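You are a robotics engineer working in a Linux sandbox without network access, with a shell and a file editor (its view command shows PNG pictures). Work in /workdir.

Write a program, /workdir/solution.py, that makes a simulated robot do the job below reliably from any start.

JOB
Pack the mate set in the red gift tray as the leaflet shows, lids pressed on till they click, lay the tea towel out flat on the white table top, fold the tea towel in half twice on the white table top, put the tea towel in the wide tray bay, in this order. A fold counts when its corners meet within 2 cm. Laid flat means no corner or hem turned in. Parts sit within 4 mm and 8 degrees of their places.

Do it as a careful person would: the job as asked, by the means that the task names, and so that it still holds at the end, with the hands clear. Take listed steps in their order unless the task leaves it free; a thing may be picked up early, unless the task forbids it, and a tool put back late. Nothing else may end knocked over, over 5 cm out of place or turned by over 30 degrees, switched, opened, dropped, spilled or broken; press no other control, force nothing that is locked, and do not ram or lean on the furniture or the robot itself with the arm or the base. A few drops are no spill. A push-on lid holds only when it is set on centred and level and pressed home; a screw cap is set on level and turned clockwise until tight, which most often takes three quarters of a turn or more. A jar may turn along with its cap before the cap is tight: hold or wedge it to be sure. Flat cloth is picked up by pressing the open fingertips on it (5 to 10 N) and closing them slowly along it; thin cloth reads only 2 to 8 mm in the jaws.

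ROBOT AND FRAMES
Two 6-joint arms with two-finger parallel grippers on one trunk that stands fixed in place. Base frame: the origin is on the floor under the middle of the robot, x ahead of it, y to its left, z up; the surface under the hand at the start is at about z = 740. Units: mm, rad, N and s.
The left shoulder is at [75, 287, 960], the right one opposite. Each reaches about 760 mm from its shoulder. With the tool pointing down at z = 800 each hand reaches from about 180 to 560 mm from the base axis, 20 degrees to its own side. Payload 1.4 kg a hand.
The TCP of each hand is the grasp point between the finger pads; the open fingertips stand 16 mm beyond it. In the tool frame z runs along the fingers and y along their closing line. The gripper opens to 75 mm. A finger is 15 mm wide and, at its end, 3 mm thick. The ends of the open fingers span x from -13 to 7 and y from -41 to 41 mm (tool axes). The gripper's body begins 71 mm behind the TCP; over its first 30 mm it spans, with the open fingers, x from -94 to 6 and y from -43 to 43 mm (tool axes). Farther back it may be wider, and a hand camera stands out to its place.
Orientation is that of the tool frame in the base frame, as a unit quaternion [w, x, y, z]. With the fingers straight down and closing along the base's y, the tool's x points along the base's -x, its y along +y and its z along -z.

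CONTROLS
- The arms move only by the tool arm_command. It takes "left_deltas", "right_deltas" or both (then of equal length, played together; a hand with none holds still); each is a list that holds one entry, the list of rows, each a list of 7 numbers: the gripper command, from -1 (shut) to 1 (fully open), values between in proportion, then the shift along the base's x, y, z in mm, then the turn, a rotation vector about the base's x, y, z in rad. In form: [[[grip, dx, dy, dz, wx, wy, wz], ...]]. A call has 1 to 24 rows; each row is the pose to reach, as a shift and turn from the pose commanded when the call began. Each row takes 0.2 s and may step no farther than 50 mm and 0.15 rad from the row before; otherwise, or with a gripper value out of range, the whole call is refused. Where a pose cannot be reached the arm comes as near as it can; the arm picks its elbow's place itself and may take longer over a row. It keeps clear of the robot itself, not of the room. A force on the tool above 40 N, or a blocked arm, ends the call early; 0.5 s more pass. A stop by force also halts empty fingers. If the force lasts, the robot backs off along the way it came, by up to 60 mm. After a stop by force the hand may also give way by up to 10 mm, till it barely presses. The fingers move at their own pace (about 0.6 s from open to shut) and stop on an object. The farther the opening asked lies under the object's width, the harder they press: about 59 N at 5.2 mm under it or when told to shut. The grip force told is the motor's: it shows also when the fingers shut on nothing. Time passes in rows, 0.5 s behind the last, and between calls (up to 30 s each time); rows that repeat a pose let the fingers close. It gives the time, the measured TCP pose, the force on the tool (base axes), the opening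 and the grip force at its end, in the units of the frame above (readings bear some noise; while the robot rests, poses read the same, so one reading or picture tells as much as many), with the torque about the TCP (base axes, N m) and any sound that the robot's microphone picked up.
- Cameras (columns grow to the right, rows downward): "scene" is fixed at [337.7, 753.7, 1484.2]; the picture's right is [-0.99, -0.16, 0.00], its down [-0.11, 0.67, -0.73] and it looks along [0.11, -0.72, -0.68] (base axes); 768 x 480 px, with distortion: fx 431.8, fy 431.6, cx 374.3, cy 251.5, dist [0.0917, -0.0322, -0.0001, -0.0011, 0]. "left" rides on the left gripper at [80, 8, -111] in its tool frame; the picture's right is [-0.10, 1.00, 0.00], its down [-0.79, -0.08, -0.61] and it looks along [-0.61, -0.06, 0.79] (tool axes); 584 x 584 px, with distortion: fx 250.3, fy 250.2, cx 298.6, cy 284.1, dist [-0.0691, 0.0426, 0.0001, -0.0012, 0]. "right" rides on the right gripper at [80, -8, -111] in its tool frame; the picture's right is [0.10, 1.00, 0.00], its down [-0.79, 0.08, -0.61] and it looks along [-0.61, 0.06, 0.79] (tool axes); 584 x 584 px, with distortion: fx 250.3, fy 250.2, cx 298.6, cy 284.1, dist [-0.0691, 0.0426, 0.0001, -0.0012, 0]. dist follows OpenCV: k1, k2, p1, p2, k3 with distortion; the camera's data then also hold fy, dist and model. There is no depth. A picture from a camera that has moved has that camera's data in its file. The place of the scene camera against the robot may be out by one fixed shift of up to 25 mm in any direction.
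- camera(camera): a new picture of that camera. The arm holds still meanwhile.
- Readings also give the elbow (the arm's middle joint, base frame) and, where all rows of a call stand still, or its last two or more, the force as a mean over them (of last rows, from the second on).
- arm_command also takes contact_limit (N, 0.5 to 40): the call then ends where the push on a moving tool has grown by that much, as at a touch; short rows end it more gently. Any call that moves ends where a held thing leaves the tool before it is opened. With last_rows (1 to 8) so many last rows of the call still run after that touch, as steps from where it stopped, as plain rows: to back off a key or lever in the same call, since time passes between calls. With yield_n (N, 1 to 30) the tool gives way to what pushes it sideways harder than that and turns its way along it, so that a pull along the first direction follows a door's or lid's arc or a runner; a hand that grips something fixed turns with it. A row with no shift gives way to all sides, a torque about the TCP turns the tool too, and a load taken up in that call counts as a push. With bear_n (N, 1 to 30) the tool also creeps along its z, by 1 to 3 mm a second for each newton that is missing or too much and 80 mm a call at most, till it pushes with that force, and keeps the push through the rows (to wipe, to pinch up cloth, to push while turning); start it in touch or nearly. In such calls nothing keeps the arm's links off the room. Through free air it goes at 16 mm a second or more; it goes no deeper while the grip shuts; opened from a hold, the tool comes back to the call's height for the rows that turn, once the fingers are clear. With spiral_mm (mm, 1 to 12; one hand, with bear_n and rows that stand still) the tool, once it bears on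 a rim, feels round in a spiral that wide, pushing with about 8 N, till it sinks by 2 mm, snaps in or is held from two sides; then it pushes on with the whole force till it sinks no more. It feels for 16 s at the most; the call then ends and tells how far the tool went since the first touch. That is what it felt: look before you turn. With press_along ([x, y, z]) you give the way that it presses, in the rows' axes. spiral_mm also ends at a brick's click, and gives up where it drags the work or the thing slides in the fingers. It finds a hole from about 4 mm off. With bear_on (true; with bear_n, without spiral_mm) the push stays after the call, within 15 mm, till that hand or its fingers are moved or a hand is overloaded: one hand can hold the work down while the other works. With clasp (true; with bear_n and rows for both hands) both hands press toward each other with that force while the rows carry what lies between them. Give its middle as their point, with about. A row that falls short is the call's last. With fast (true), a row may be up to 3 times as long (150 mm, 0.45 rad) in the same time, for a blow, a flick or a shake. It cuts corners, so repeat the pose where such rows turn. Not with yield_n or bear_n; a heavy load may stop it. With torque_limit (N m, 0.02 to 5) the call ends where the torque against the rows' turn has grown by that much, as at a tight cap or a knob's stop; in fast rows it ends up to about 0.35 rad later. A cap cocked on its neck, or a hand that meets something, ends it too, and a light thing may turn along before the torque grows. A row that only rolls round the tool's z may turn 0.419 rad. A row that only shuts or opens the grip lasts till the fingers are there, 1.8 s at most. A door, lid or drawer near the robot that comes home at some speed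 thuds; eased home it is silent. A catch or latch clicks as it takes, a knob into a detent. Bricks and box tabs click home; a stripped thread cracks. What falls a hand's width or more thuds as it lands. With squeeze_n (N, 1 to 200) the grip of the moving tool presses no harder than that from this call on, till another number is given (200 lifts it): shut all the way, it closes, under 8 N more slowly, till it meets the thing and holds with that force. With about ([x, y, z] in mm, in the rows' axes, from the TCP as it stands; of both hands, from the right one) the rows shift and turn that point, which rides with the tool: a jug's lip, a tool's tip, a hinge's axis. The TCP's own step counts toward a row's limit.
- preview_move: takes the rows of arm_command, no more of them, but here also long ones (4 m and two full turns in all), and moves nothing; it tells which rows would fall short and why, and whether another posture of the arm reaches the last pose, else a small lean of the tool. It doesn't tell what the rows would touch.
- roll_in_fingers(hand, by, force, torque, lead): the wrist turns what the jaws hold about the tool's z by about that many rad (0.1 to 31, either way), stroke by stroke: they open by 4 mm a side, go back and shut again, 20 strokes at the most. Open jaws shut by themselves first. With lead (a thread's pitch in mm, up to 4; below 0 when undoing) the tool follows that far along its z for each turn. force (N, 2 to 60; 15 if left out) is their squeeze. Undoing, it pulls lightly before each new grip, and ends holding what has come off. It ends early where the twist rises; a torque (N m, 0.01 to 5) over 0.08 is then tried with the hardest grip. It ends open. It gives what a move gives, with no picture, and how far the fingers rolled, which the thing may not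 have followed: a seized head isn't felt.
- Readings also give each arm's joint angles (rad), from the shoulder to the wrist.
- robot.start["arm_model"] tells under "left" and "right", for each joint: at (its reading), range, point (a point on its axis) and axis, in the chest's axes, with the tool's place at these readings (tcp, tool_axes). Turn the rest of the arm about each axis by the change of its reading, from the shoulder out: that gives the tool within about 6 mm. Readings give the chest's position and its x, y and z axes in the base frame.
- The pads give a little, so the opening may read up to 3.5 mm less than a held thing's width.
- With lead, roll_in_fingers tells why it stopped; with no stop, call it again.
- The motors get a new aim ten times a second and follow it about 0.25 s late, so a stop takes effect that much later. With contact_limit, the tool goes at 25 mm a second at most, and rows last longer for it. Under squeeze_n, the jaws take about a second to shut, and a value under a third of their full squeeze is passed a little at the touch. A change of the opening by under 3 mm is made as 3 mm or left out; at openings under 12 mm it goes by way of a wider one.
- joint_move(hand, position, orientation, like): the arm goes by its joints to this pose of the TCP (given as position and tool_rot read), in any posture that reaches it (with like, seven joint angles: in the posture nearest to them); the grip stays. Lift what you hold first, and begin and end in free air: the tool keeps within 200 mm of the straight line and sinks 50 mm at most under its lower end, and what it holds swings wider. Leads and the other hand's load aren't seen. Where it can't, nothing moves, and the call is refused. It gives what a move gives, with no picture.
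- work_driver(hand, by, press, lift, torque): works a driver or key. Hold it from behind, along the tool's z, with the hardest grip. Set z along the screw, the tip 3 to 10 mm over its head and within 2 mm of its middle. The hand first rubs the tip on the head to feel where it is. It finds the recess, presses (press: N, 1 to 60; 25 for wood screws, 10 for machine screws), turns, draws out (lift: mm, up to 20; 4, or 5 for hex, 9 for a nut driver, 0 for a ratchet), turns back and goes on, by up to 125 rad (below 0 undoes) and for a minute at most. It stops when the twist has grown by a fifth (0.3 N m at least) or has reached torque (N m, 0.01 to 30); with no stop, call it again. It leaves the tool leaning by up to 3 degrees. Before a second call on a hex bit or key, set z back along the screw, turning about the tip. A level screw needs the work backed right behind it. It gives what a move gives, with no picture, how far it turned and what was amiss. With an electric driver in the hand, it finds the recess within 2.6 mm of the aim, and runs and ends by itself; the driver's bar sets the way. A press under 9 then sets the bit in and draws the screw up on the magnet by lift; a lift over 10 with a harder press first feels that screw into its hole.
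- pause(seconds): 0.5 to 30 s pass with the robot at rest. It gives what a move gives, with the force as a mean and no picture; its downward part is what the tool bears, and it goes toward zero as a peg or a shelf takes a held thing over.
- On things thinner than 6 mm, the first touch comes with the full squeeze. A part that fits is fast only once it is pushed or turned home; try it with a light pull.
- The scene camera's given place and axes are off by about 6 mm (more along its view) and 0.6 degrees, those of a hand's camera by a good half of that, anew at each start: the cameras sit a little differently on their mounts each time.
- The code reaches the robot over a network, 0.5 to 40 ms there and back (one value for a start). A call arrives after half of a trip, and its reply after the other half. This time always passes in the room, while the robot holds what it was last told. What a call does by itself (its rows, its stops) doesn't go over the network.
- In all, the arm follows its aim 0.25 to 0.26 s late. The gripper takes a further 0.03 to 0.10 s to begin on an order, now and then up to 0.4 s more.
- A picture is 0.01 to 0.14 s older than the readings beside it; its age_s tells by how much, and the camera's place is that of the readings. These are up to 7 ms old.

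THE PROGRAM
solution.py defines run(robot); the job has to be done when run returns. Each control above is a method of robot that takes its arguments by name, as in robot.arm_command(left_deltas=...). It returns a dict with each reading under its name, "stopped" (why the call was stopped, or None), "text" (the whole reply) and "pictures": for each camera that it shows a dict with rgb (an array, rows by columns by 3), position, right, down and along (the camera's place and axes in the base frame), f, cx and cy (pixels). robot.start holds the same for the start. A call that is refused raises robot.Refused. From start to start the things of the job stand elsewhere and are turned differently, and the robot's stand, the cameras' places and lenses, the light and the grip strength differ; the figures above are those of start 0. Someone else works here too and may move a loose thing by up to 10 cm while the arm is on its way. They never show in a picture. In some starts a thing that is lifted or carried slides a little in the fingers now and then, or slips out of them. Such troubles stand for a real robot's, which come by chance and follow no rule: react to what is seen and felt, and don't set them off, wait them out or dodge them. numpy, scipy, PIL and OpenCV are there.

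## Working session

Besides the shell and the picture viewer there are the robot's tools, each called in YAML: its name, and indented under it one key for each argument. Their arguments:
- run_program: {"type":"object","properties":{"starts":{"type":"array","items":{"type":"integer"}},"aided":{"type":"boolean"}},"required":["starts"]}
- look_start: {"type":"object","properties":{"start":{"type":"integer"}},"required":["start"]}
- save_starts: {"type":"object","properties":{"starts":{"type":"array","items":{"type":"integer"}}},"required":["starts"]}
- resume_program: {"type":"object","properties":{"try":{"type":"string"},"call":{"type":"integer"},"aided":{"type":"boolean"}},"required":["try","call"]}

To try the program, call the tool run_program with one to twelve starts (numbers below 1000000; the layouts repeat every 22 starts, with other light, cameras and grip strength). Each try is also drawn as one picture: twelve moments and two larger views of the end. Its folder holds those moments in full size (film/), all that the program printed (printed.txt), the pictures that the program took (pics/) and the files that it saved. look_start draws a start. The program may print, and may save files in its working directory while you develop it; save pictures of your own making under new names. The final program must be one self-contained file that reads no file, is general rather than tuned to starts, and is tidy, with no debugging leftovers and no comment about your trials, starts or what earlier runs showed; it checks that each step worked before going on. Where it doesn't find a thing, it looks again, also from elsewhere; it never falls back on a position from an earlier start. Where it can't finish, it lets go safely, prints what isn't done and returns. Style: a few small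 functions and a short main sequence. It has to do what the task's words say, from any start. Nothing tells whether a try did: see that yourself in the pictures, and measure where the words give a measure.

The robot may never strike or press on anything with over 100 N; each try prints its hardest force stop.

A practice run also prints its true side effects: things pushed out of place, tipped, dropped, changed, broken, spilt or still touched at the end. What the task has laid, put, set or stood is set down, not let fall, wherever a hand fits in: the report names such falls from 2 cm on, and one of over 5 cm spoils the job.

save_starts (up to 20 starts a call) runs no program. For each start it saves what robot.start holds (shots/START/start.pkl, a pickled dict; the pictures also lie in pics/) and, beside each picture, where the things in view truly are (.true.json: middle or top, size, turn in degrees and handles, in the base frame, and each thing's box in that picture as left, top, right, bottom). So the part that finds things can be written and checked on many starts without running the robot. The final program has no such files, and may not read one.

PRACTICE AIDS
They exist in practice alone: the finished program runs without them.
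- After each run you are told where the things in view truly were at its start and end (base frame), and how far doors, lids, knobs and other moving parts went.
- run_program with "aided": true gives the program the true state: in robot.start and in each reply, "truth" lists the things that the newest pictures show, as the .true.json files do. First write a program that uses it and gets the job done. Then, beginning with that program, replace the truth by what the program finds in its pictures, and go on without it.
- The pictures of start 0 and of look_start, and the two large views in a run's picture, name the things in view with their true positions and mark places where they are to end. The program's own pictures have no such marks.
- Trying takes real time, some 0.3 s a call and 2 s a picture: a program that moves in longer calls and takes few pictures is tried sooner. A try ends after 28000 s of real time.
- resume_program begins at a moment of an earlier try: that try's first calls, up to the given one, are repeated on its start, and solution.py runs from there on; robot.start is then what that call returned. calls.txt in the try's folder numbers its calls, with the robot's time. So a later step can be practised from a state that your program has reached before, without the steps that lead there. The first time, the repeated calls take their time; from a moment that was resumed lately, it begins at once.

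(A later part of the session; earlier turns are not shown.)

View /workdir/v/a.png

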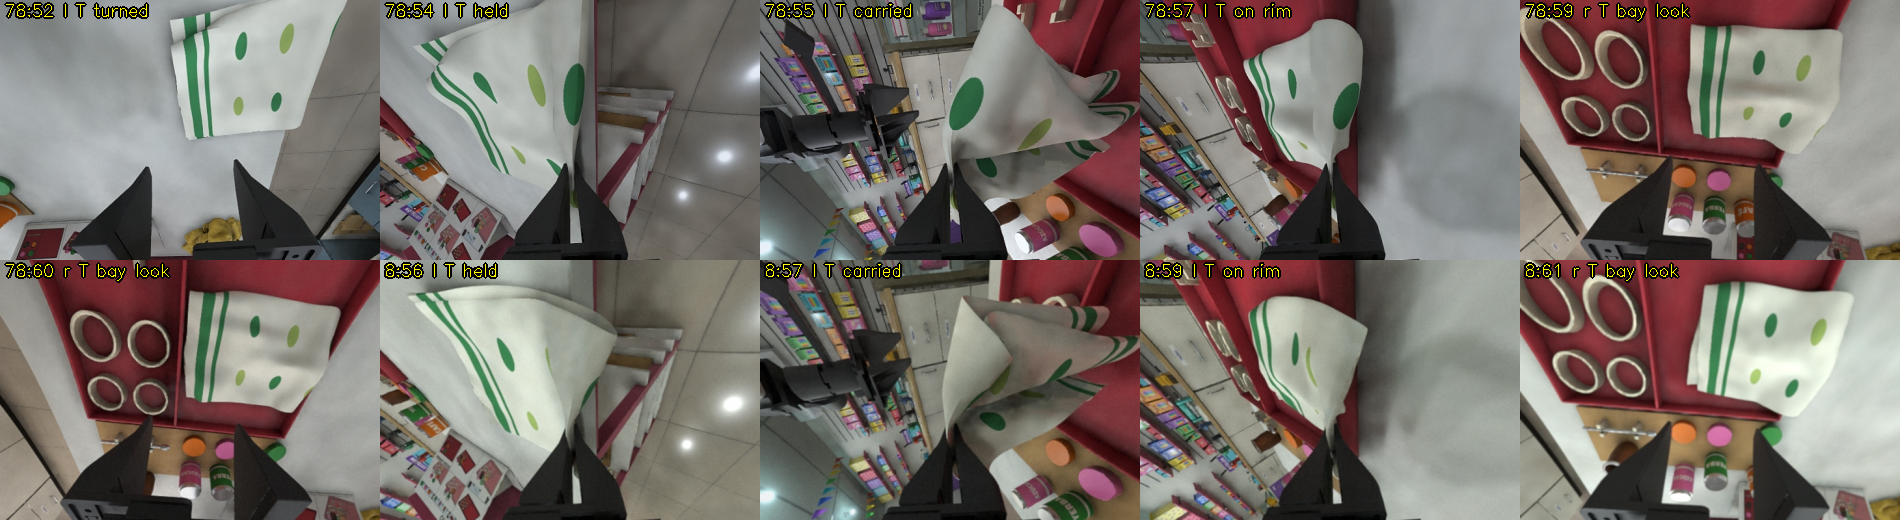

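```bash
cd /workdir; wc -l src/*.py | tail -40; cat src/fold.py
```

```text
   163 src/towel.py
    89 src/towel_v2.py
   154 src/towel_v8.py
   163 src/towel_v9.py
   127 src/tray.py
   138 src/vision.py
    52 src/x1.py
    67 src/x10.py
    45 src/x11.py
    24 src/x12.py
    39 src/x13.py
    23 src/x14.py
    28 src/x15.py
     6 src/x16.py
     8 src/x17.py
     6 src/x18.py
     4 src/x19.py
    70 src/x2.py
     4 src/x20.py
     8 src/x21.py
    27 src/x22.py
    35 src/x23.py
    24 src/x24.py
    27 src/x25.py
    37 src/x26.py
     6 src/x27.py
     5 src/x28.py
     6 src/x29.py
    18 src/x3.py
     3 src/x30.py
     6 src/x31.py
    18 src/x32.py
    15 src/x33.py
    14 src/x4.py
    67 src/x5.py
    65 src/x6.py
    43 src/x7.py
    46 src/x8.py
    29 src/x9.py
  8674 total


# ---------------------------------------------------------------- folding the towel

FOLD_WAY = [(485, 325, 60), (445, 315, 58), (400, 298, 55), (350, 270, 50), (315, 240, 45), (302, 205, 40), (308, 170, 35),
            (335, 130, 22, 12), (365, 85, 12, 26), (385, 45, 6, 30)]
TURN_WAY = [(0.06, 55, 15), (0.2, 110, 0), (0.36, 165, -5), (0.5, 190, -10), (0.64, 165, -15), (0.8, 110, -25), (0.92, 62, -42),
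            (0.98, 34, -52), (1, 22, -52)]
HALF_WIDTH = TOWEL[1] / 4  # of the folded towel
MEET = 19.0


def end_pose(point, inward):
    """An end of the folded towel: the middle of its hem, with x pointing inward at this heading."""
    return at(point, CLOTH), about(2, np.radians(inward))


def other_end(end):
    return joined(end, (np.array([TOWEL[0] + 5, 0, 0]), about(2, np.pi)))


def pitched(arm, point, frame, pitch, lean=0):
    """The hand's pose with its fingertips at a point, leaning outward and swung forward by as much of this pitch as it can."""
    frames = [about(0, -np.radians(lean * arm.side)) @ about(1, -np.radians(angle)) @ frame for angle in np.arange(pitch, -12, -4)]
    poses = [pose for pose in (tip_at(point, frame) for frame in frames) if arm.reaches(*pose, 0.03) and off_base(pose) > 8]
    return poses[0] if poses else reachable(arm, point, frames[0])


def carry(sides, frames, way, step, within=30):
    """Takes both hands side by side along a way of (x, height over the table, pitch, lean). An x may be told for each hand."""
    travel({arm: [pitched(arm, np.array([x[arm] if isinstance(x, dict) else x, y, TABLE + z]), frames[arm], *angles) for x, z, *angles in way]
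            for arm, y in sides.items()}, step, within)


def fold_over(bench, far_corners):
    """Lifts the towel by its far corners, lays its lower half down and draws the upper half over it. Returns its left end."""
    arms = [bench.right, bench.left]
    TAG[0] = 'T far'  #D
    yaws = take_edge(bench, [(point, toward(angle)) for point, angle in zip(far_corners, (-45, 45))])
    if None in yaws.values():
        raise Trouble("the towel's corners could not be pinched")
    frames = {arm: facing(yaws[arm], -np.degrees(np.arcsin(arm.frame[2, 0]))) for arm in arms}
    carry({arm: tips(arm)[1] for arm in arms}, frames, [({arm: min(tips(arm)[0], 515) for arm in arms}, 50, 18), (480, 130, 38)], 30, 40)
    sides = stretch(bench, {arm: about(1, -0.7) @ frames[arm] for arm in arms}, bench.tray_edge + 150)
    if not sides or sides[bench.left] - sides[bench.right] > DIAGONAL:
        raise Trouble("the towel is not held by its long edge")
    carry(sides, frames, [(440, 320, 55), *[(505, 375, 60)] * 3, (505, 345, 60), *FOLD_WAY], 18)
    TAG[0] = 'T fold1 aim'  #D
    right, left = (lower_hem(View(arm), tips(arm), arm.side) for arm in arms)
    say('RESULT hems', right and round(right), left and round(left), (corners()[:, :2] + bench.d[:2]).astype(int).tolist() if TRUTH else '')  #D
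    right, left = right or (left or 420) + 26, left or (right or 446) - 26
    goals = {bench.right: right - 11, bench.left: left - 21}
    sides = {arm: y + 3 + (right - left) / 6 for arm, y in sides.items()}
    carry(sides, frames, [({arm: x - 8 for arm, x in goals.items()}, 30, 5, 10), (goals, 12, 0, 0)], 12, 4)
    inward = heading(tips(bench.right) - tips(bench.left))
    end = end_pose(tips(bench.left) - 33 * toward(inward) - 70 * toward(inward + 90), inward)
    outward = sideways(arms)
    stroke(smooth_out(outward), outward)
    release(bench, *arms)
    park(bench.right)
    return end


def look_at_end(bench, arm, end, height=CLOTH + 6):
    """An end of the folded towel as the hand sees it from above, and the picture."""
    for above, inside in ((210, 20), (270, 60)):
        view = look_down(bench, arm, placed(end, [inside, 0, 0]), facing(0), above)
        if seen := end_near(view, end, height):
            return seen, view
    raise Trouble("the folded towel is not where it should be")


def stacked_corners(view, end, side):
    """The top corner at one side of an end and the corner under it. Without a top corner: two points far apart."""
    place = placed(end, [0, side * HALF_WIDTH, 0])
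    top = corner_near(corners_in(view), place, 60)
    return [top.point, corner_under(view, top)] if top and top.openness > TURNED else [place, place + 100 * UP]


def first_fold(bench, far_corners):
    """Folds the towel lengthwise, again if the corners do not meet. Returns its left end."""
    for _ in range(3):
        end, pairs_seen = fold_over(bench, far_corners), []
        TAG[0] = 'T fold1 check'  #D
        for side, guess in ((-1, other_end(end)), (1, end)):
            end, view = look_at_end(bench, bench.left, guess)
            pairs_seen.append(stacked_corners(view, end, side))
        say('RESULT fold1', [pdist(pair).round().tolist() for pair in pairs_seen], pairs())  #D
        if (miss := max(pdist(pair).max() for pair in pairs_seen)) < 14:
            return end
        far_corners = [top for top, _ in pairs_seen]
        if bench.late or miss > 60:
            break
    bench.doubt("the corners of the first fold do not meet")
    return end


def shove(arm, end, press, goal, gap=70, push=3):
    """Presses the open fingertips on a spot of the folded towel and slides its end to a goal. Returns where the end should then be."""
    swing, shift = wrap(heading(goal[1][:, 0]) - heading(end[1][:, 0])), placed(goal, press) - placed(end, press)
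    arm.gap, spot = gap, {arm: pinch_pose(arm, placed(end, press), -swing * 2 / 3, 0)}
    travel(hover(spot, [80, 32]), 40, 8)
    play(hover(spot, [18, 10, 6, 6, 6]), pushes=[0, 0, 1, push, push])
    start, frame = tips(arm), arm.frame
    for attempt in range(3):
        miss = at(start + shift - tips(arm), 0)
        if attempt and length(miss) < 3.5:
            break
        shares = np.r_[np.linspace(0, 1, 2 + int(max(length(miss) / 18, abs(swing) / 6 * (attempt == 0))))[1:], 1, 1]
        play({arm: [reachable(arm, at(tips(arm) + share * (miss + (4 + 3 * attempt) * unit(miss)), start[2]),
                              about(2, np.radians(swing * max(share, attempt > 0))) @ frame) for share in shares]}, pushes=push)
        say('shove', shift, round(swing), 'miss', tips(arm) - start - shift, round(wrap(yaw_of(arm.frame) - yaw_of(frame) - swing)))  #D
    turned = about(2, np.radians(yaw_of(arm.frame) - yaw_of(frame)))
    end = joined((at(tips(arm) - turned @ start, 0), turned), end)
    ease(arm)
    raise_hands([arm])
    return end


def slide_out(bench, end):
    """Slides the folded towel until its left end overhangs the table a little. Returns that end."""
    for attempt in range(5):
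        TAG[0] = 'T slide'  #D
        end, view = look_at_end(bench, bench.left, end)
        bench.table_edge = bench.table_edge or table_edge(view, end[0] + [0, 130, 0], 170)
        hem = np.array([end[0][0] if attempt else 305, bench.table_edge + 22, CLOTH])
        way = hem[1] - end[0][1]
        say('RESULT edge', round(bench.table_edge - bench.tray_edge, 1), 'way', round(way), pairs())  #D
        if -5 < way < 5 + attempt or attempt == 4:
            return end
        goal = end_pose(hem + [0, way / 40, 0], heading(other_end(end)[0] + [0, way, 0] - hem))
        end = shove(bench.left, end, [100 if way > 0 else 365, 0, 0], goal)


def slant(lean, tilt, yaw):
    """Fingers that lean across their jaws, tips toward the robot's right."""
    return about(2, np.radians(yaw)) @ about(0, -np.radians(lean)) @ facing(0, tilt)


def grip_overhang(bench, hem, yaw, low):
    """Grips all layers of an edge that overhangs the table, one finger coming from this far below.

    Returns the grip's depth and the hand's tilt, or None."""
    def rows(way):
        return {arm: [tip_at(at(hem + out * toward(yaw + 90), TABLE + z) - gap / 2 * frame[:, 1], frame) for out, z, gap in way]}

    arm, depth = bench.left, np.clip(hem[1] - bench.table_edge - 4, 12, 20)
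    options = sorted(product((35, 30), range(4, 41, 3)), key=lambda pair: pair[1] - 2 * pair[0])
    lean, tilt = next((pair for pair in options if arm.reaches(*tip_at(at(hem - [0, 10, 0], TABLE + 40), slant(*pair, yaw)), 0.03)), options[-1])
    arm.gap, frame = 75, slant(lean, tilt, yaw)
    travel(rows([(22, 70, 75), (22, 10 - low, 75), (10, -low, 75)]), 30, 5)
    travel(rows([(-depth, -low, 75)]), 10, 4)
    TAG[0] = 'T under'; View(arm)  #D
    way = np.c_[-depth - np.array([0, 0, 0, 1, 3, 5, 6, 6, 6, 6]), [*np.linspace(7 - low, 16, 6), 16, 16, 16, 16], [66, 56, 46, 36, 26, 14, 0, 0, 0, 0]]
    play(rows(way), {arm: way[:, 2]})
    say('RESULT held', arm.opening, lean, tilt, 'depth', round(depth), 'yaw', round(yaw)); TAG[0] = 'T held'; View(arm)  #D
    if has_cloth(arm):
        return depth + 6, tilt
    arm.gap = 75
    travel({arm: [arm.pose()] * 3 + rows([(22, 0, 75), (22, 70, 75)])[arm]}, 15, 20)
    return None


def draw_out(arm, outward):
    """Opens a hand that leans on an edge of the towel, and draws its lower finger out from under it."""
    point, upper = tips(arm), arm.frame[:, 1] * np.sign(arm.frame[2, 1])
    way = [(13, 0, 0), (22, 4, 0), (28, 14, 0), (28, 26, 2), (28, 38, 10), (28, 46, 30)]
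    play({arm: [tip_at(point + gap / 2 * upper + out * outward + z * UP, arm.frame) for gap, out, z in way]}, {arm: [gap for gap, *_ in way]})
    raise_hands([arm])


def second_fold(bench, left_end):
    """Takes the left end where it overhangs the table and turns it over onto the right end. Returns that end."""
    arm = bench.left
    for _ in range(3):
        left_end = slide_out(bench, left_end)
        TAG[0] = 'T aim'  #D
        end, view = look_at_end(bench, arm, other_end(left_end))
        if grip := grip_overhang(bench, left_end[0], heading(left_end[1][:, 0]) + 90, 27):
            turn_over(arm, left_end, end, *grip)
            return check_packet(bench, end, stacked_corners(view, end, -1))
    raise Trouble("the towel's end could not be gripped")


def turn_over(arm, held_end, end, depth, tilt):
    """Takes the held end of the towel in an arc onto its other end, and lets it go."""
    yaws = heading(held_end[1][:, 0]) + 90, heading(end[1][:, 0]) - 90
    start, goal = tips(arm), placed(end, [depth - 13, 0, 0])
    way = [tip_at(at(start + share * (goal - start), TABLE + z), slant(lean, tilt, yaws[0] + share * (yaws[1] - yaws[0]))) for share, z, lean in TURN_WAY]
    travel({arm: way[:7]}, 20, 30)
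    TAG[0] = 'T arc low'; View(arm)  #D
    travel({arm: way[7:]}, 12, 4)
    TAG[0] = 'T arc laid'; View(arm); say('RESULT laid2', pairs())  #D
    if not has_cloth(arm):
        raise Trouble("the towel slipped")
    draw_out(arm, -end[1][:, 0])


def check_packet(bench, end, lower):
    """Checks that the packet's upper corners lie on the lower ones, and sweeps them open if they are turned in. Returns its end."""
    for attempt in range(2):
        TAG[0] = 'T fold2 done'  #D
        seen, view = look_at_end(bench, bench.left, end)
        upper = stacked_corners(view, seen, -1)
        say('RESULT fold2', [pdist(pair).max().round() for pair in (lower, upper, [*lower, upper[0]])], pairs(), TRUTH and TRUTH['tea towel']['top_z'])  #D
        if attempt or pdist(upper) < 100:
            break
        sweep_open(bench.left, joined(end, ([0, -HALF_WIDTH, 0], np.eye(3))), (100, 57), 21)
    if max(pdist(upper).max(), pdist([*lower, upper[0]]).max() if pdist(lower) < 100 else 0) > MEET:
        bench.doubt("the corners of the second fold do not meet")
    return seen


# ---------------------------------------------------------------- the folded towel's way into the bay

PACKET_MIDDLE = np.array([113.0, 0, 0])
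LIFT_WAY = (5, 55), (30, 130), (80, 200), (170, 255)
RIM_WAY = (-150, 255), (60, 255), (175, 245), (175, 218), (150, 203), (115, 187), (85, 165), (55, 135), (25, 100), (0, 72), (-22, 50)


def take_packet(bench, end):
    """Slides the packet until its crease overhangs the table, and grips it there. Returns the hand's tilt."""
    for attempt in range(8):
        crease = placed(end, 2 * PACKET_MIDDLE)
        way = bench.table_edge + 27 - crease[1]
        say('RESULT crease', 'way', round(way), round(heading(end[1][:, 0])), pairs())  #D
        if abs(way) > 5 + attempt:
            end = shove(bench.left, end, PACKET_MIDDLE, end_pose(end[0] + [0, way, 0], 90), push=5)
        elif grip := grip_overhang(bench, crease, heading(end[1][:, 0]) - 90, 21):
            return grip[1]
        TAG[0] = 'T turned'  #D
        end, _ = look_at_end(bench, bench.left, end)
    raise Trouble("the folded towel's crease could not be gripped")


def lay_on_rim(bench, tilt):
    """Carries the packet to the bay, hanging by its crease, and trails it down over the rim. Returns its end."""
    def pose(point, lean):
        poses = [tip_at(point, slant(angle, tilt, heading(bench.tray[1][:, 0]))) for angle in sorted(range(0, 90, 3), key=lambda a: abs(a - lean))]
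        return next((pose for pose in poses if arm.reaches(*pose, 0.05)), None) or reachable(arm, point, poses[0][1])

    arm, start, x = bench.left, tips(bench.left), np.clip(343 - bench.tray[0][0], 0, 40)
    way = [pose(at(start - [0, back, 0], TABLE + z), 36) for back, z in LIFT_WAY]
    way += [pose(placed(bench.tray, [x, TRAY_HALF[1] - inside, z]), 45) for inside, z in RIM_WAY]
    travel({arm: way[:7]}, 22, 30)
    TAG[0] = 'T carried'; View(arm); scene('carried'); say('RESULT carried', pairs())  #D
    if not has_cloth(arm):
        raise Trouble("the towel slipped")
    travel({arm: way[7:]}, 12, 8)
    TAG[0] = 'T on rim'; View(arm); scene('rim'); say('RESULT on rim', pairs())  #D
    draw_out(arm, bench.tray[1][:, 1])
    park(arm)
    return end_pose(placed(bench.tray, [x, TRAY_HALF[1] - 160, 0]), heading(bench.tray[1][:, 1]))


def draw_into_bay(bench, end):
    """Slides the packet off the rim, to the middle of the bay."""
    arm, inward = bench.right, heading(bench.tray[1][:, 0]) + V['turn']
    goal = end_pose(placed(bench.tray, BAY) - PACKET_MIDDLE[0] * toward(inward), inward)
    for attempt in range(4):
        TAG[0] = 'T bay look'  #D
        end, view = look_at_end(bench, arm, end, CLOTH + 10)
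        miss, swing = placed(end, PACKET_MIDDLE) - placed(goal, PACKET_MIDDLE), wrap(inward - heading(end[1][:, 0]))
        say('RESULT bay', miss[:2], round(swing), pdist(stacked_corners(view, end, -1)).round(), pairs(), TRUTH and TRUTH['tea towel']['top_z'])  #D
        if length(miss) < (18 if V['turn'] > 90 else 8) and abs(swing) < 8:
            TRUTH and say('RESULT place', (corners() + bench.d - placed(bench.tray, BAY)).astype(int).tolist()); scene('place')  #D
            return
        end = shove(arm, end, [65 if attempt == 0 else 90, 0, 0], goal, gap=56, push=4)
    raise Trouble("the towel does not lie in the bay")


def pack_towel(bench):
    """Spreads, folds and packs the towel, and begins again if a step fails."""
    for attempt in range(20):
        try:
            far_corners = [corner.point for corner in spread(bench, heaped=not attempt and not V.get('again'))[2:]]
            end = second_fold(bench, first_fold(bench, far_corners))
            with suppress(Trouble):
                bench.find_tray_again()
            park(bench.right, 600)
            return draw_into_bay(bench, lay_on_rim(bench, take_packet(bench, end)))
        except Trouble as trouble:
            say('RESULT trouble', trouble)  #D
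            release(bench, bench.right, bench.left)
            if bench.late:
                raise
    raise Trouble("the towel is not packed")
```

```bash
cd /workdir; cat src/hands.py; cat src/main.py; cat src/x33.py
```

```text
# ---------------------------------------------------------------- handling cloth

CORNER_GRIP = np.array([29.0, 12.0, 0.0])


def yaw_of(frame):
    return wrap(heading(frame[:, 1]) - 90)


def pinch_pose(arm, point, yaw, leeway=10):
    """The point, or else the nearest that can be reached, with a steep frame near this yaw that has level fingertips."""
    best = np.clip((point[0] - 480) / 4, 0, 16) * np.cos(np.radians(yaw))
    options = sorted(product(range(-leeway, leeway + 1, 10), range(-36, 61, 4)), key=lambda pair: abs(pair[0]) + abs(pair[1] - best))
    for shift in range(0, 80, 8):
        spot = np.maximum(point + shift * unit(at([390, point[1]], point[2]) - point), [205, -1000, 0])
        for swing, tilt in options:
            poses = [tip_at(at(spot, TABLE + z), facing(yaw + swing, tilt)) for z in (0, 60)]
            if all(arm.reaches(*pose, 0.04) and off_base(pose) > 0 for pose in poses):
                return spot, poses[0][1]
    raise Trouble(f"the {arm.name} hand cannot reach the towel")


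def reachable(arm, point, frame):
    """The hand's pose with its fingertips at a point; it leans away from the frame only as reach demands."""
    return tip_at(point, arm.leaned(*tip_at(point, frame)))


def sweep(paths, frames, step=30.0, within=12.0):
    """Takes the fingertips of one or both hands along these points."""
    travel({arm: [reachable(arm, np.maximum(point, [195, -1000, 0]), frames[arm]) for point in points]
            for arm, points in paths.items()}, step, within)


def towel_view(bench, arm, point, frame):
    """A picture from this pose of the open hand, without the packed half of the tray."""
    arm.gap = 75
    move(arm, point, arm.leaned(point, frame), step=45, within=25)
    view = View(arm)
    view.hide(placed(bench.tray, [(x, y, z) for x in (-150, 150) for y in (-212, -40) for z in (0, 100)]))
    return view


def look_down(bench, arm, point, frame, height):
    """A close picture of a place on the table, from a hand that stands much as it will when it grips there."""
    return towel_view(bench, arm, np.clip(at(point, CLOTH) - frame @ [35, 0, height], [205, -1000, 0], [500, 1000, 1200]), frame)


def hover(spots, heights):
    return {arm: [tip_at(at(point, TABLE + z), frame) for z in heights] for arm, (point, frame) in spots.items()}


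def has_cloth(*arms):
    return all(arm.gap < 9 and 0.7 < arm.opening < 22 and arm.grip > 1.5 for arm in arms)


def close_on(spots, push=7):
    """Closes the fingertips along the cloth that they press on, and lifts a little. Tells whether they hold it."""
    def rows(heights):
        return {arm: [tip_at(at(point, floor[arm] + z), frame) for z in heights] for arm, (point, frame) in spots.items()}

    floor, start = {arm: tips(arm)[2] for arm in spots}, max(arm.gap for arm in spots)
    say('floor', [round(float(z - TABLE), 1) for z in floor.values()])  #D
    for _ in range(8):
        gap = np.clip(max(arm.opening for arm in spots) - 4, 0, start)
        gaps = np.r_[np.linspace(gap, 0, 3 + int(gap / 5)), 0, 0, 0, 0]
        if not play(rows(0 * gaps), {arm: np.where(gaps > 12, gaps, 0) for arm in spots}, push)["stopped"]:
            break
    play(rows([0, 0, 6, 12, 12]), pushes=[3, 0, 0, 0, 0])
    say('held', [(arm.opening, arm.grip) for arm in spots])  #D
    return has_cloth(*spots)


def pinch(arm, spot, gap, push):
    """Comes down on a spot, a point and a frame, with the fingers this far open, and pinches the cloth."""
    arm.gap = gap
    travel(hover({arm: spot}, [110, 25]), 40, 4)
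    play(hover({arm: spot}, [16, 8, 3, 2, 2, 2]), pushes=[0, 0, 0, 2, 4, 5])
    return close_on({arm: spot}, push)


def pinch_corner(arm, corner, gap):
    """Pinches a corner. The fingers come from within and open there, so that they first lay over what stands up."""
    def rows(way):
        return {arm: [tip_at(at(point + corner[1] @ [x, y, 0], TABLE + z), frame) for x, y, z in way]}

    point, frame = pinch_pose(arm, placed(corner, CORNER_GRIP), heading(-corner[1][:, 0] * arm.side) - 90, 90)
    say('take_end', arm.name, True, point, 0, round(yaw_of(frame)), gap)  #D
    arm.gap = 13
    travel(rows([(22, 55, 75), (22, 52, 20)]), 40, 5)
    way = [(21, 38, 16), (20, 24, 14), (18, 10, 13), (16, 0, 12), (11, 0, 12), (5, 0, 12), *[(0, 0, z) for z in (12, 12, 7, 3, 2, 2, 2)]]
    play(rows(way), {arm: [13] * 4 + [22, 32] + [gap] * 7}, [0] * 10 + [2, 4, 5])
    return close_on({arm: (point, frame)})


def raise_hands(arms):
    """Draws the hands up from the table, round the robot's base plate."""
    sweep({arm: [np.maximum(tips(arm) + z * UP, [x, -1000, 0]) for x, z in ((215, 35), (262, 70), (280, 130))] for arm in arms},
          {arm: arm.frame for arm in arms}, 25, 40)


def release(bench, *arms):
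    """Lays what the hands hold on the free part of the table, opens them and draws them up out of the cloth."""
    if high := [arm for arm in arms if arm.gap < 9 and tips(arm)[2] > TABLE + 45]:
        places = {arm: np.clip(tips(arm), [0, bench.tray_edge + 45, TABLE + 90], [500, bench.tray_edge + 600, 2000]) for arm in high}
        sweep({arm: [place, at(place, TABLE + 20)] for arm, place in places.items()}, {arm: facing(yaw_of(arm.frame)) for arm in high})
    if low := [arm for arm in arms if tips(arm)[2] < TABLE + 110]:
        fingers({arm: max(50, arm.gap) for arm in low})
        raise_hands(low)


def smooth_out(outward, start=12, end=56):
    """Opens the fingers along the cloth, each hand in its direction: the inner finger stays and the outer one draws the cloth flat."""
    spots = {arm: (tips(arm) - arm.gap / 2 * outward[arm] * (arm.gap > 9), arm.frame) for arm in outward}
    play(hover({arm: (tips(arm), arm.frame) for arm in outward}, (5, 2, 2, 2)), pushes=[0, 1, 2, 2])
    gaps = np.linspace(start, end, 6)
    play({arm: [tip_at(at(point + outward[arm] * gap / 2, tips(arm)[2]), frame) for gap in gaps] for arm, (point, frame) in spots.items()},
         {arm: gaps for arm in outward}, 2)
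    ease(*outward)
    return spots


def stroke(spots, outward):
    """Lifts the fingers, sets the inner one on its spot again and smooths the cloth farther outward."""
    travel(hover({arm: (tips(arm), arm.frame) for arm in spots}, [38]), 20, 20)
    for arm in spots:
        arm.gap = 24
    travel(hover({arm: (point + 12 * outward[arm], frame) for arm, (point, frame) in spots.items()}, (38, 38, 30)), 25, 3)
    smooth_out(outward, 24, 66)


def sideways(arms):
    return {arm: unit(at(arm.frame[:, 1], 0)) * arm.side for arm in arms}


def sweep_open(arm, corner, insets, height=9):
    """Sweeps a corner that is turned in open along its diagonal, and smooths it outward from each of these insets."""
    outward = -unit(corner[1] @ [1, 1, 0])
    for inset in insets:
        spots = [pinch_pose(arm, corner[0] - outward * back, wrap(heading(outward) - 90, 180), 20) for back in (inset + 45, inset)]
        arm.gap = 13
        travel({arm: [tip_at(at(spots[k][0], TABLE + z), spots[1][1]) for k, z in ((0, 70), (0, height + 3), (1, height))]}, 22, 6)
        smooth_out({arm: unit(at(arm.frame[:, 1], 0)) * np.sign(arm.frame[:, 1] @ outward)}, 13, 72)
        move(arm, arm.point + 45 * UP, step=20, within=30)
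    raise_hands([arm])


# ---------------------------------------------------------------- taking hold of the towel

HANG_WAY = (0, 480), (0, 600), (0, 600), (0, 600), (110, 575), (150, 470), (200, 400), (270, 330), (350, 260), (430, 200), (430, 200)


def take_corner(bench, arm, end, outward):
    """Pinches the corner, or else the end of the stripe, at one end of a long edge. Returns the yaw for holding it, or None."""
    for attempt in range(3):
        view = look_down(bench, arm, end - 25 * outward, pinch_pose(arm, end - 15 * outward, 0, 90)[1], 140)
        corner = corner_near(corners_in(view), end, 60)
        if not corner or corner.frame[:, 0] @ outward > -0.2 or corner.openness == TURNED:
            break
        if pinch_corner(arm, joined(corner, (np.array([2, 5, 0]) * attempt, np.eye(3))), 44 + 5 * attempt):
            return wrap(yaw_of(arm.frame) - heading(-corner.frame[:, 0] * arm.side) + 90)
        release(bench, arm)
    return take_stripe(bench, arm, end, unit(outward * [2.5, 1, 0]), reach=90)


def find_stripe_end(bench, arm, near, outward, yaw, reach):
    """The end of a stripe, at its height as two pictures tell it, and the direction along it; or None."""
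    rays, heights = [], CLOTH + np.arange(0, 50, 2.0)[:, None]
    for _ in range(4):
        view = look_down(bench, arm, near + 15 * outward + 60 * len(rays) * np.cross(outward, UP), facing(yaw), 140)
        if not (found := stripe_end(view, near, outward, reach)):
            return None
        if length((found[0] - near)[:2]) < 40:
            rays.append(view.ground(view.project(found[0]), heights))
        near = found[0]
        if len(rays) == 2:
            near = rays[0][length(rays[0] - rays[1]).argmin()]
            break
    say('stripe_end', near, found[1], len(rays))  #D
    return near, found[1]


def take_stripe(bench, arm, near, outward, yaw=0, inset=13, aside=4, gap=42, push=7, reach=200):
    """Pinches the hem at the end of a stripe. Returns the yaw for holding it, or None."""
    for attempt in range(4):
        if found := find_stripe_end(bench, arm, near, outward, yaw, reach):
            near, inward = found
            aligned = heading(inward * (-1 if outward[0] > 0.5 else 1))
            point = near + (inset + 6 * attempt - 0.3 * (near[2] - CLOTH)) * inward + (aside + 6 * attempt) * toward(aligned - 90 * arm.side)
            spot = pinch_pose(arm, at(np.maximum(point, [0, bench.tray_edge + 40, 0]), CLOTH), aligned, 90)
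            say('take_end', arm.name, False, spot[0], 0, round(yaw_of(spot[1])), gap)  #D
            if pinch(arm, spot, gap, push):
                return float(np.clip(wrap(yaw_of(arm.frame) - aligned), -60, 60))
            release(bench, arm)
    return None


def trailing_end(bench, arm, point, outward):
    """The green point that lies farthest out in a direction, as seen from above a place; or None."""
    TAG[0] = 'T drag'  #D
    green = green_points(look_down(bench, arm, point, facing(0), 220))
    TAG[0] = 'T end'  #D
    green = green[green[:, 1] > bench.tray_edge + 10]
    return green[(green @ outward).argmax()] if len(green) else None


def take_heap(bench, green):
    """Draws a heap open by the end of its top stripe and takes the two corners that this lays bare. Returns the yaws for holding it."""
    left, right, y = bench.left, bench.right, bench.right_edge + 45
    near = min(green[list(np.unravel_index(cdist(green, green).argmax(), (len(green),) * 2))], key=lambda end: end[0])
    frames = {left: facing(0), right: facing(10, 10)}
    if take_stripe(bench, right, green.mean(0) + [20, -80, 0], toward(-80), yaw=70, inset=30, aside=0, gap=48, push=10) is None:
        return {right: None}
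    start = tips(right)
    sweep({right: [start + [0, -20, 25], at(start + [10, -70, 0], TABLE + 150), [380, near[1] - 190, TABLE + 230],
                   [390, near[1] - 270, TABLE + 150], [390, near[1] - 320, TABLE + 70]]}, frames)
    end = trailing_end(bench, left, near + [30, -60, 0], toward(135))
    if end is None or end[1] < max(tips(right)[1] + 230, bench.tray_edge + 60):
        park(left)
        sweep({right: [at(tips(right), TABLE + 260), [340, y + 230, TABLE + 260], [320, y + 90, TABLE + 100], [300, y, TABLE + 20]]}, frames)
        release(bench, right)
        park(right)
        end = trailing_end(bench, left, [290, y + 150, 0], toward(135))
    if end is None or take_stripe(bench, left, end, toward(190)) is None:
        return {right: None}
    raise_hands([left, right])
    if has_cloth(right):
        sweep({right: [[380, y, TABLE + 150], [355, y, TABLE + 60], [345, y, TABLE + 20]],
               left: [[370, y + 330, TABLE + 170], *[[345, y + 350, TABLE + 170]] * 2]}, frames)
        release(bench, right)
    sweep({left: [[335, y + 440, TABLE + 120]]}, frames)
    end = trailing_end(bench, right, [330, y + 50, 0], toward(205))
    return {left: 0, right: None if end is None else take_stripe(bench, right, end, toward(185))}


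def hand_over(bench, holder, taker):
    """Lets the towel hang free from one hand and draws it down to that hand's side. The other pinches the corner that hung lowest."""
    y, outward = bench.tray_edge + 210 - 120 * holder.side, toward(90 * taker.side)
    park(taker)
    raise_hands([holder])
    points = [at(tips(holder), TABLE + 380), *(np.array([320, y + holder.side * out, TABLE + z]) for out, z in HANG_WAY)]
    poses = [reachable(holder, point, facing(holder.bearing(point), (point[2] - TABLE) / 6)) for point in points]
    travel({holder: poses[:5]}, 30, 40)
    scene('high')  #D
    play({holder: poses[5:]}, fast=True)
    scene('drawn')  #D
    end = trailing_end(bench, taker, [320, y + 60 * holder.side, 0], outward) if has_cloth(holder) else None
    return None if end is None else take_stripe(bench, taker, end, outward, reach=80)


def take_diagonal(bench, corners, green):
    """Takes the towel, however it lies, by two opposite corners. Returns the yaws for holding it."""
    left, right, yaw = bench.left, bench.right, None
    within = [corner for corner in corners if length(corner.point - right.foot) < 600 and corner.point[1] > bench.tray_edge + 30]
    if green[:, 1].max() < bench.tray_edge + 70:
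        point = green[length(green - placed(bench.tray, BAY + [100, 55, 0])).argmin()]
        yaw = 0 if pinch(right, pinch_pose(right, point, 0), 50, 10) else None
    elif within:
        yaw = take_corner(bench, right, within[0].point, -within[0].frame[:, 0])
    elif take_stripe(bench, left, green[green[:, 1].argmax()], toward(90), reach=120) is not None:
        yaw = hand_over(bench, left, right)
        release(bench, left)
    return {right: yaw, left: None if yaw is None or hand_over(bench, right, left) is None else 0}


def take_edge(bench, ends):
    """Takes the towel by the right and the left end of an edge, each a point and a way outward. Returns the yaws for holding it."""
    left, right = bench.left, bench.right
    park(left)
    if (yaw := take_corner(bench, right, *ends[0])) is None:
        return {right: None}
    offset = at(tips(right) - ends[1][0], 0)
    if offset[1] > -250:  # the right hand makes room for the left
        x = ends[1][0][0] + np.sign(offset[0]) * min(abs(offset[0]), np.sqrt(max(offset @ offset - 290 ** 2, 0)))
        raise_hands([right])
        sweep({right: [[np.clip(x, 290, 480), ends[1][0][1] - 290, TABLE + 90]]}, {right: right.frame})
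    return {right: yaw, left: take_corner(bench, left, *ends[1])}


def take_free_corner(bench):
    """The towel lies doubled along its diagonal. The left hand changes over to the right hand's neighbour along the long edge."""
    release(bench, bench.left)
    end = trailing_end(bench, bench.left, [430, tips(bench.right)[1] + 340, 0], toward(38))
    return None if end is None else take_corner(bench, bench.left, end, toward(15))


# ---------------------------------------------------------------- laying the towel out

DIAGONAL = 440.0  # hands that can draw farther apart than this hold opposite corners
LANDING = (326, 350), (232, 318), (218, 215), (180, 170), (128, 143), (86, 105), (55, 85), (35, 58), (20, 40), (5, 21), (0, 10)


def stretch(bench, frames, start):
    """Draws the raised hands apart until the towel is taut. Returns the y of each hand, or None after a slip."""
    left, right = bench.left, bench.right
    span = length(tips(left) - tips(right))
    for wanted in np.arange(np.clip(span - 25, 270, 560), 580, 20):
        sweep({right: [[400, start, 960]], left: [[400, start + wanted, 960]]}, frames, within=40)
        span = tips(left)[1] - tips(right)[1]
        say('stretch', round(wanted), round(span))  #D
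        if not has_cloth(left, right):
            return None
        if 9 < wanted - span < 40:
            break
    return {right: start, left: start + span - 6}


def lay_out(bench, yaws, edge):
    """Lets the towel hang from both hands and lays it down so quickly that its hem trails as it lands.

    The held edge ends as the near or the far one; a diagonal always as the near one. Returns the hands' span, or 0 after a slip."""
    def points(way):
        return {arm: [np.array([x, y, TABLE + z]) for x, z in way] for arm, y in sides.items()}

    frames = {arm: facing(yaw, 16 * (edge == "far") * np.cos(np.radians(yaw))) for arm, yaw in yaws.items()}
    raise_hands(frames)
    if not (sides := stretch(bench, frames, bench.right_edge + 45)):
        return 0
    span = sides[bench.left] - sides[bench.right]
    way = [(537 - distance if edge == "far" and span < DIAGONAL else 218 + distance, height * (1 if span < DIAGONAL else 0.8)) for distance, height in LANDING]
    sweep(points([(380, 375), (way[0][0], 375), *[way[0]] * 4]), frames, 20)
    scene('hang')  #D
    play({arm: [reachable(arm, point, frames[arm]) for point in path] for arm, path in points(way[1:-2]).items()}, fast=True)
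    sweep(points(way[-2:]), {arm: pinch_pose(arm, at([way[-1][0], sides[arm]], CLOTH), yaw)[1] for arm, yaw in yaws.items()}, 25)
    say('RESULT lay', edge, round(span)); scene('lay ' + edge)  #D
    if span < DIAGONAL and all(abs(yaw) < 35 for yaw in yaws.values()):
        smooth_out(sideways(frames))
    return span


def overview(bench):
    """The corners and the green points of the towel, from four pictures of the left hand."""
    park(bench.right)
    seen, green, corners = [], [], []
    for x, y in ((280, 400), (390, 400), (370, 110), (270, 90)):
        view = towel_view(bench, bench.left, np.array([x, bench.right_edge + y, 1020]), facing(0, 6))
        seen += [(length(corner.point - view.eye[0]), corner) for corner in corners_in(view)]
        green.append(green_points(view))
    for _, corner in sorted(seen, key=lambda entry: entry[0]):
        corners += [] if corner_near(corners, corner.point, 40) else [corner]
    say('corners', [(c.point[:2].round(), 'TEO'[c.openness]) for c in corners])  #D
    if sum(map(len, green)) < 30:
        raise Trouble("the towel is not to be seen")
    return corners, np.vstack(green)


def flat_corners(corners):
    """Near right, near left, far right and far left corner, if they lie as those of a flat towel; else None."""
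    for first in corners:
        places = [joined(first, (at(TOWEL * [x, y], 0), about(1, x * np.pi) @ about(0, y * np.pi))) for y in (0, 1) for x in (0, 1)]
        four = [corner_near(corners, point, 70) for point, _ in places]
        if all(four) and abs(first.frame[1, 0]) > 0.95:
            misses = pdist([corner.point for corner in four]) - pdist([point for point, _ in places])
            say('flat misses', misses)  #D
            if np.abs(misses).max() < 21:
                return sorted(four, key=lambda corner: (corner.frame[0, 1] < 0, corner.frame[1, 0] < 0))
    return None


def edge_ends(corners, green, edge):
    """The right and the left end of the near or the far edge, each with its outward direction."""
    outwards = [toward(side * (45 if edge == "far" else 135)) for side in (-1, 1)]
    points = np.vstack([green, *(corner.point for corner in corners)])
    return [(points[(points @ outward).argmax()], outward) for outward in outwards]


def promise(corners, green, edge, laid):
    """How good an edge is to take the towel by: best with open corners, and not the one that was laid last."""
    (right, _), (left, _) = edge_ends(corners, green, edge)
    marks = [corner.openness if (corner := corner_near(corners, end, 55)) else EARED for end in (right, left)]
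    return min(marks) - 1.2 * (laid[-1:] == [edge]) - laid[-2:].count(edge) / 2 - 9 * (left[1] - right[1] < 330)


def spread(bench, heaped):
    """Lifts and lays the towel until it lies flat. Returns its corners."""
    laid = []
    while True:
        TAG[0] = 'T overview'  #D
        corners, green = overview(bench)
        say('STATE', len(laid), corners_truth(), laid)  #D
        four = flat_corners(corners)
        if four and min(corner.openness for corner in four) >= (OPEN if len(laid) < 3 else EARED):
            say('FLAT', len(laid), corners_truth())  #D
            return four
        if bench.late:
            raise Trouble("the towel does not lie flat")
        TAG[0] = 'T end'  #D
        edge = max(("near", "far"), key=lambda edge: promise(corners, green, edge, laid))
        say('RESULT plan', edge, promise(corners, green, edge, laid), bool(four))  #D
        if promise(corners, green, edge, laid) > -5 and (len(corners) > 1 or len(laid) % 4 < 3):
            yaws = take_edge(bench, edge_ends(corners, green, edge))
        else:
            park(bench.left)
            edge, yaws = "near", take_heap(bench, green) if heaped and not laid else take_diagonal(bench, corners, green)
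        laid.append(edge)
        if None not in yaws.values() and lay_out(bench, yaws, edge) > DIAGONAL:
            laid[-1], yaws[bench.left] = "near", take_free_corner(bench)
            if None not in yaws.values():
                lay_out(bench, yaws, "near")
        release(bench, bench.right, bench.left)


# ---------------------------------------------------------------- the job

def set_up(robot):
    """Learns the errors of both arms from the tray, and does it again if the tray was moved meanwhile."""
    left, right = Arm(robot, "left"), Arm(robot, "right")
    for _ in range(3):
        tray = calibrate(right)
        park(right, 600)
        calibrate(left, tray)
        park(left)
        seen = find_tray(look_from(right, tray[0] + [-70, 0, 250], 0, 0), tray[0])
        if seen and length((seen[0] - tray[0])[:2]) < 15:
            return Bench(left, right, tray)
    raise Trouble("the tray is not found")


def run(robot):
    try:
        bench = set_up(robot)
    except Trouble as trouble:
        print(f"Nothing is done: {trouble}.")
        return
    begin(bench)  #D
    for step in (pack_set, pack_towel):
        try:
            step(bench)
        except (Trouble, robot.Refused) as trouble:
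            say('RESULT NOT DONE', trouble)  #D
            print(f"Not done: {trouble}.")
    park(bench.left)
    park(bench.right)
PATIENCE = 5000
STOP = 530
MEET = 40
class Stop(Exception): pass
_note = note
def note(reply, *a):
    _note(reply, *a)
    if reply['time_s'] > STOP: raise Stop()
_towel_view = towel_view
def pack_set(b):
    V['turn'] = 180 if start_no() % 2 else 90
def towel_view(b, *a):
    view = _towel_view(b, *a)
    view.hide(placed(b.tray, [(x, y, z) for x in (165, 380) for y in (-260, 205) for z in (0, 90)]))
    return view
```

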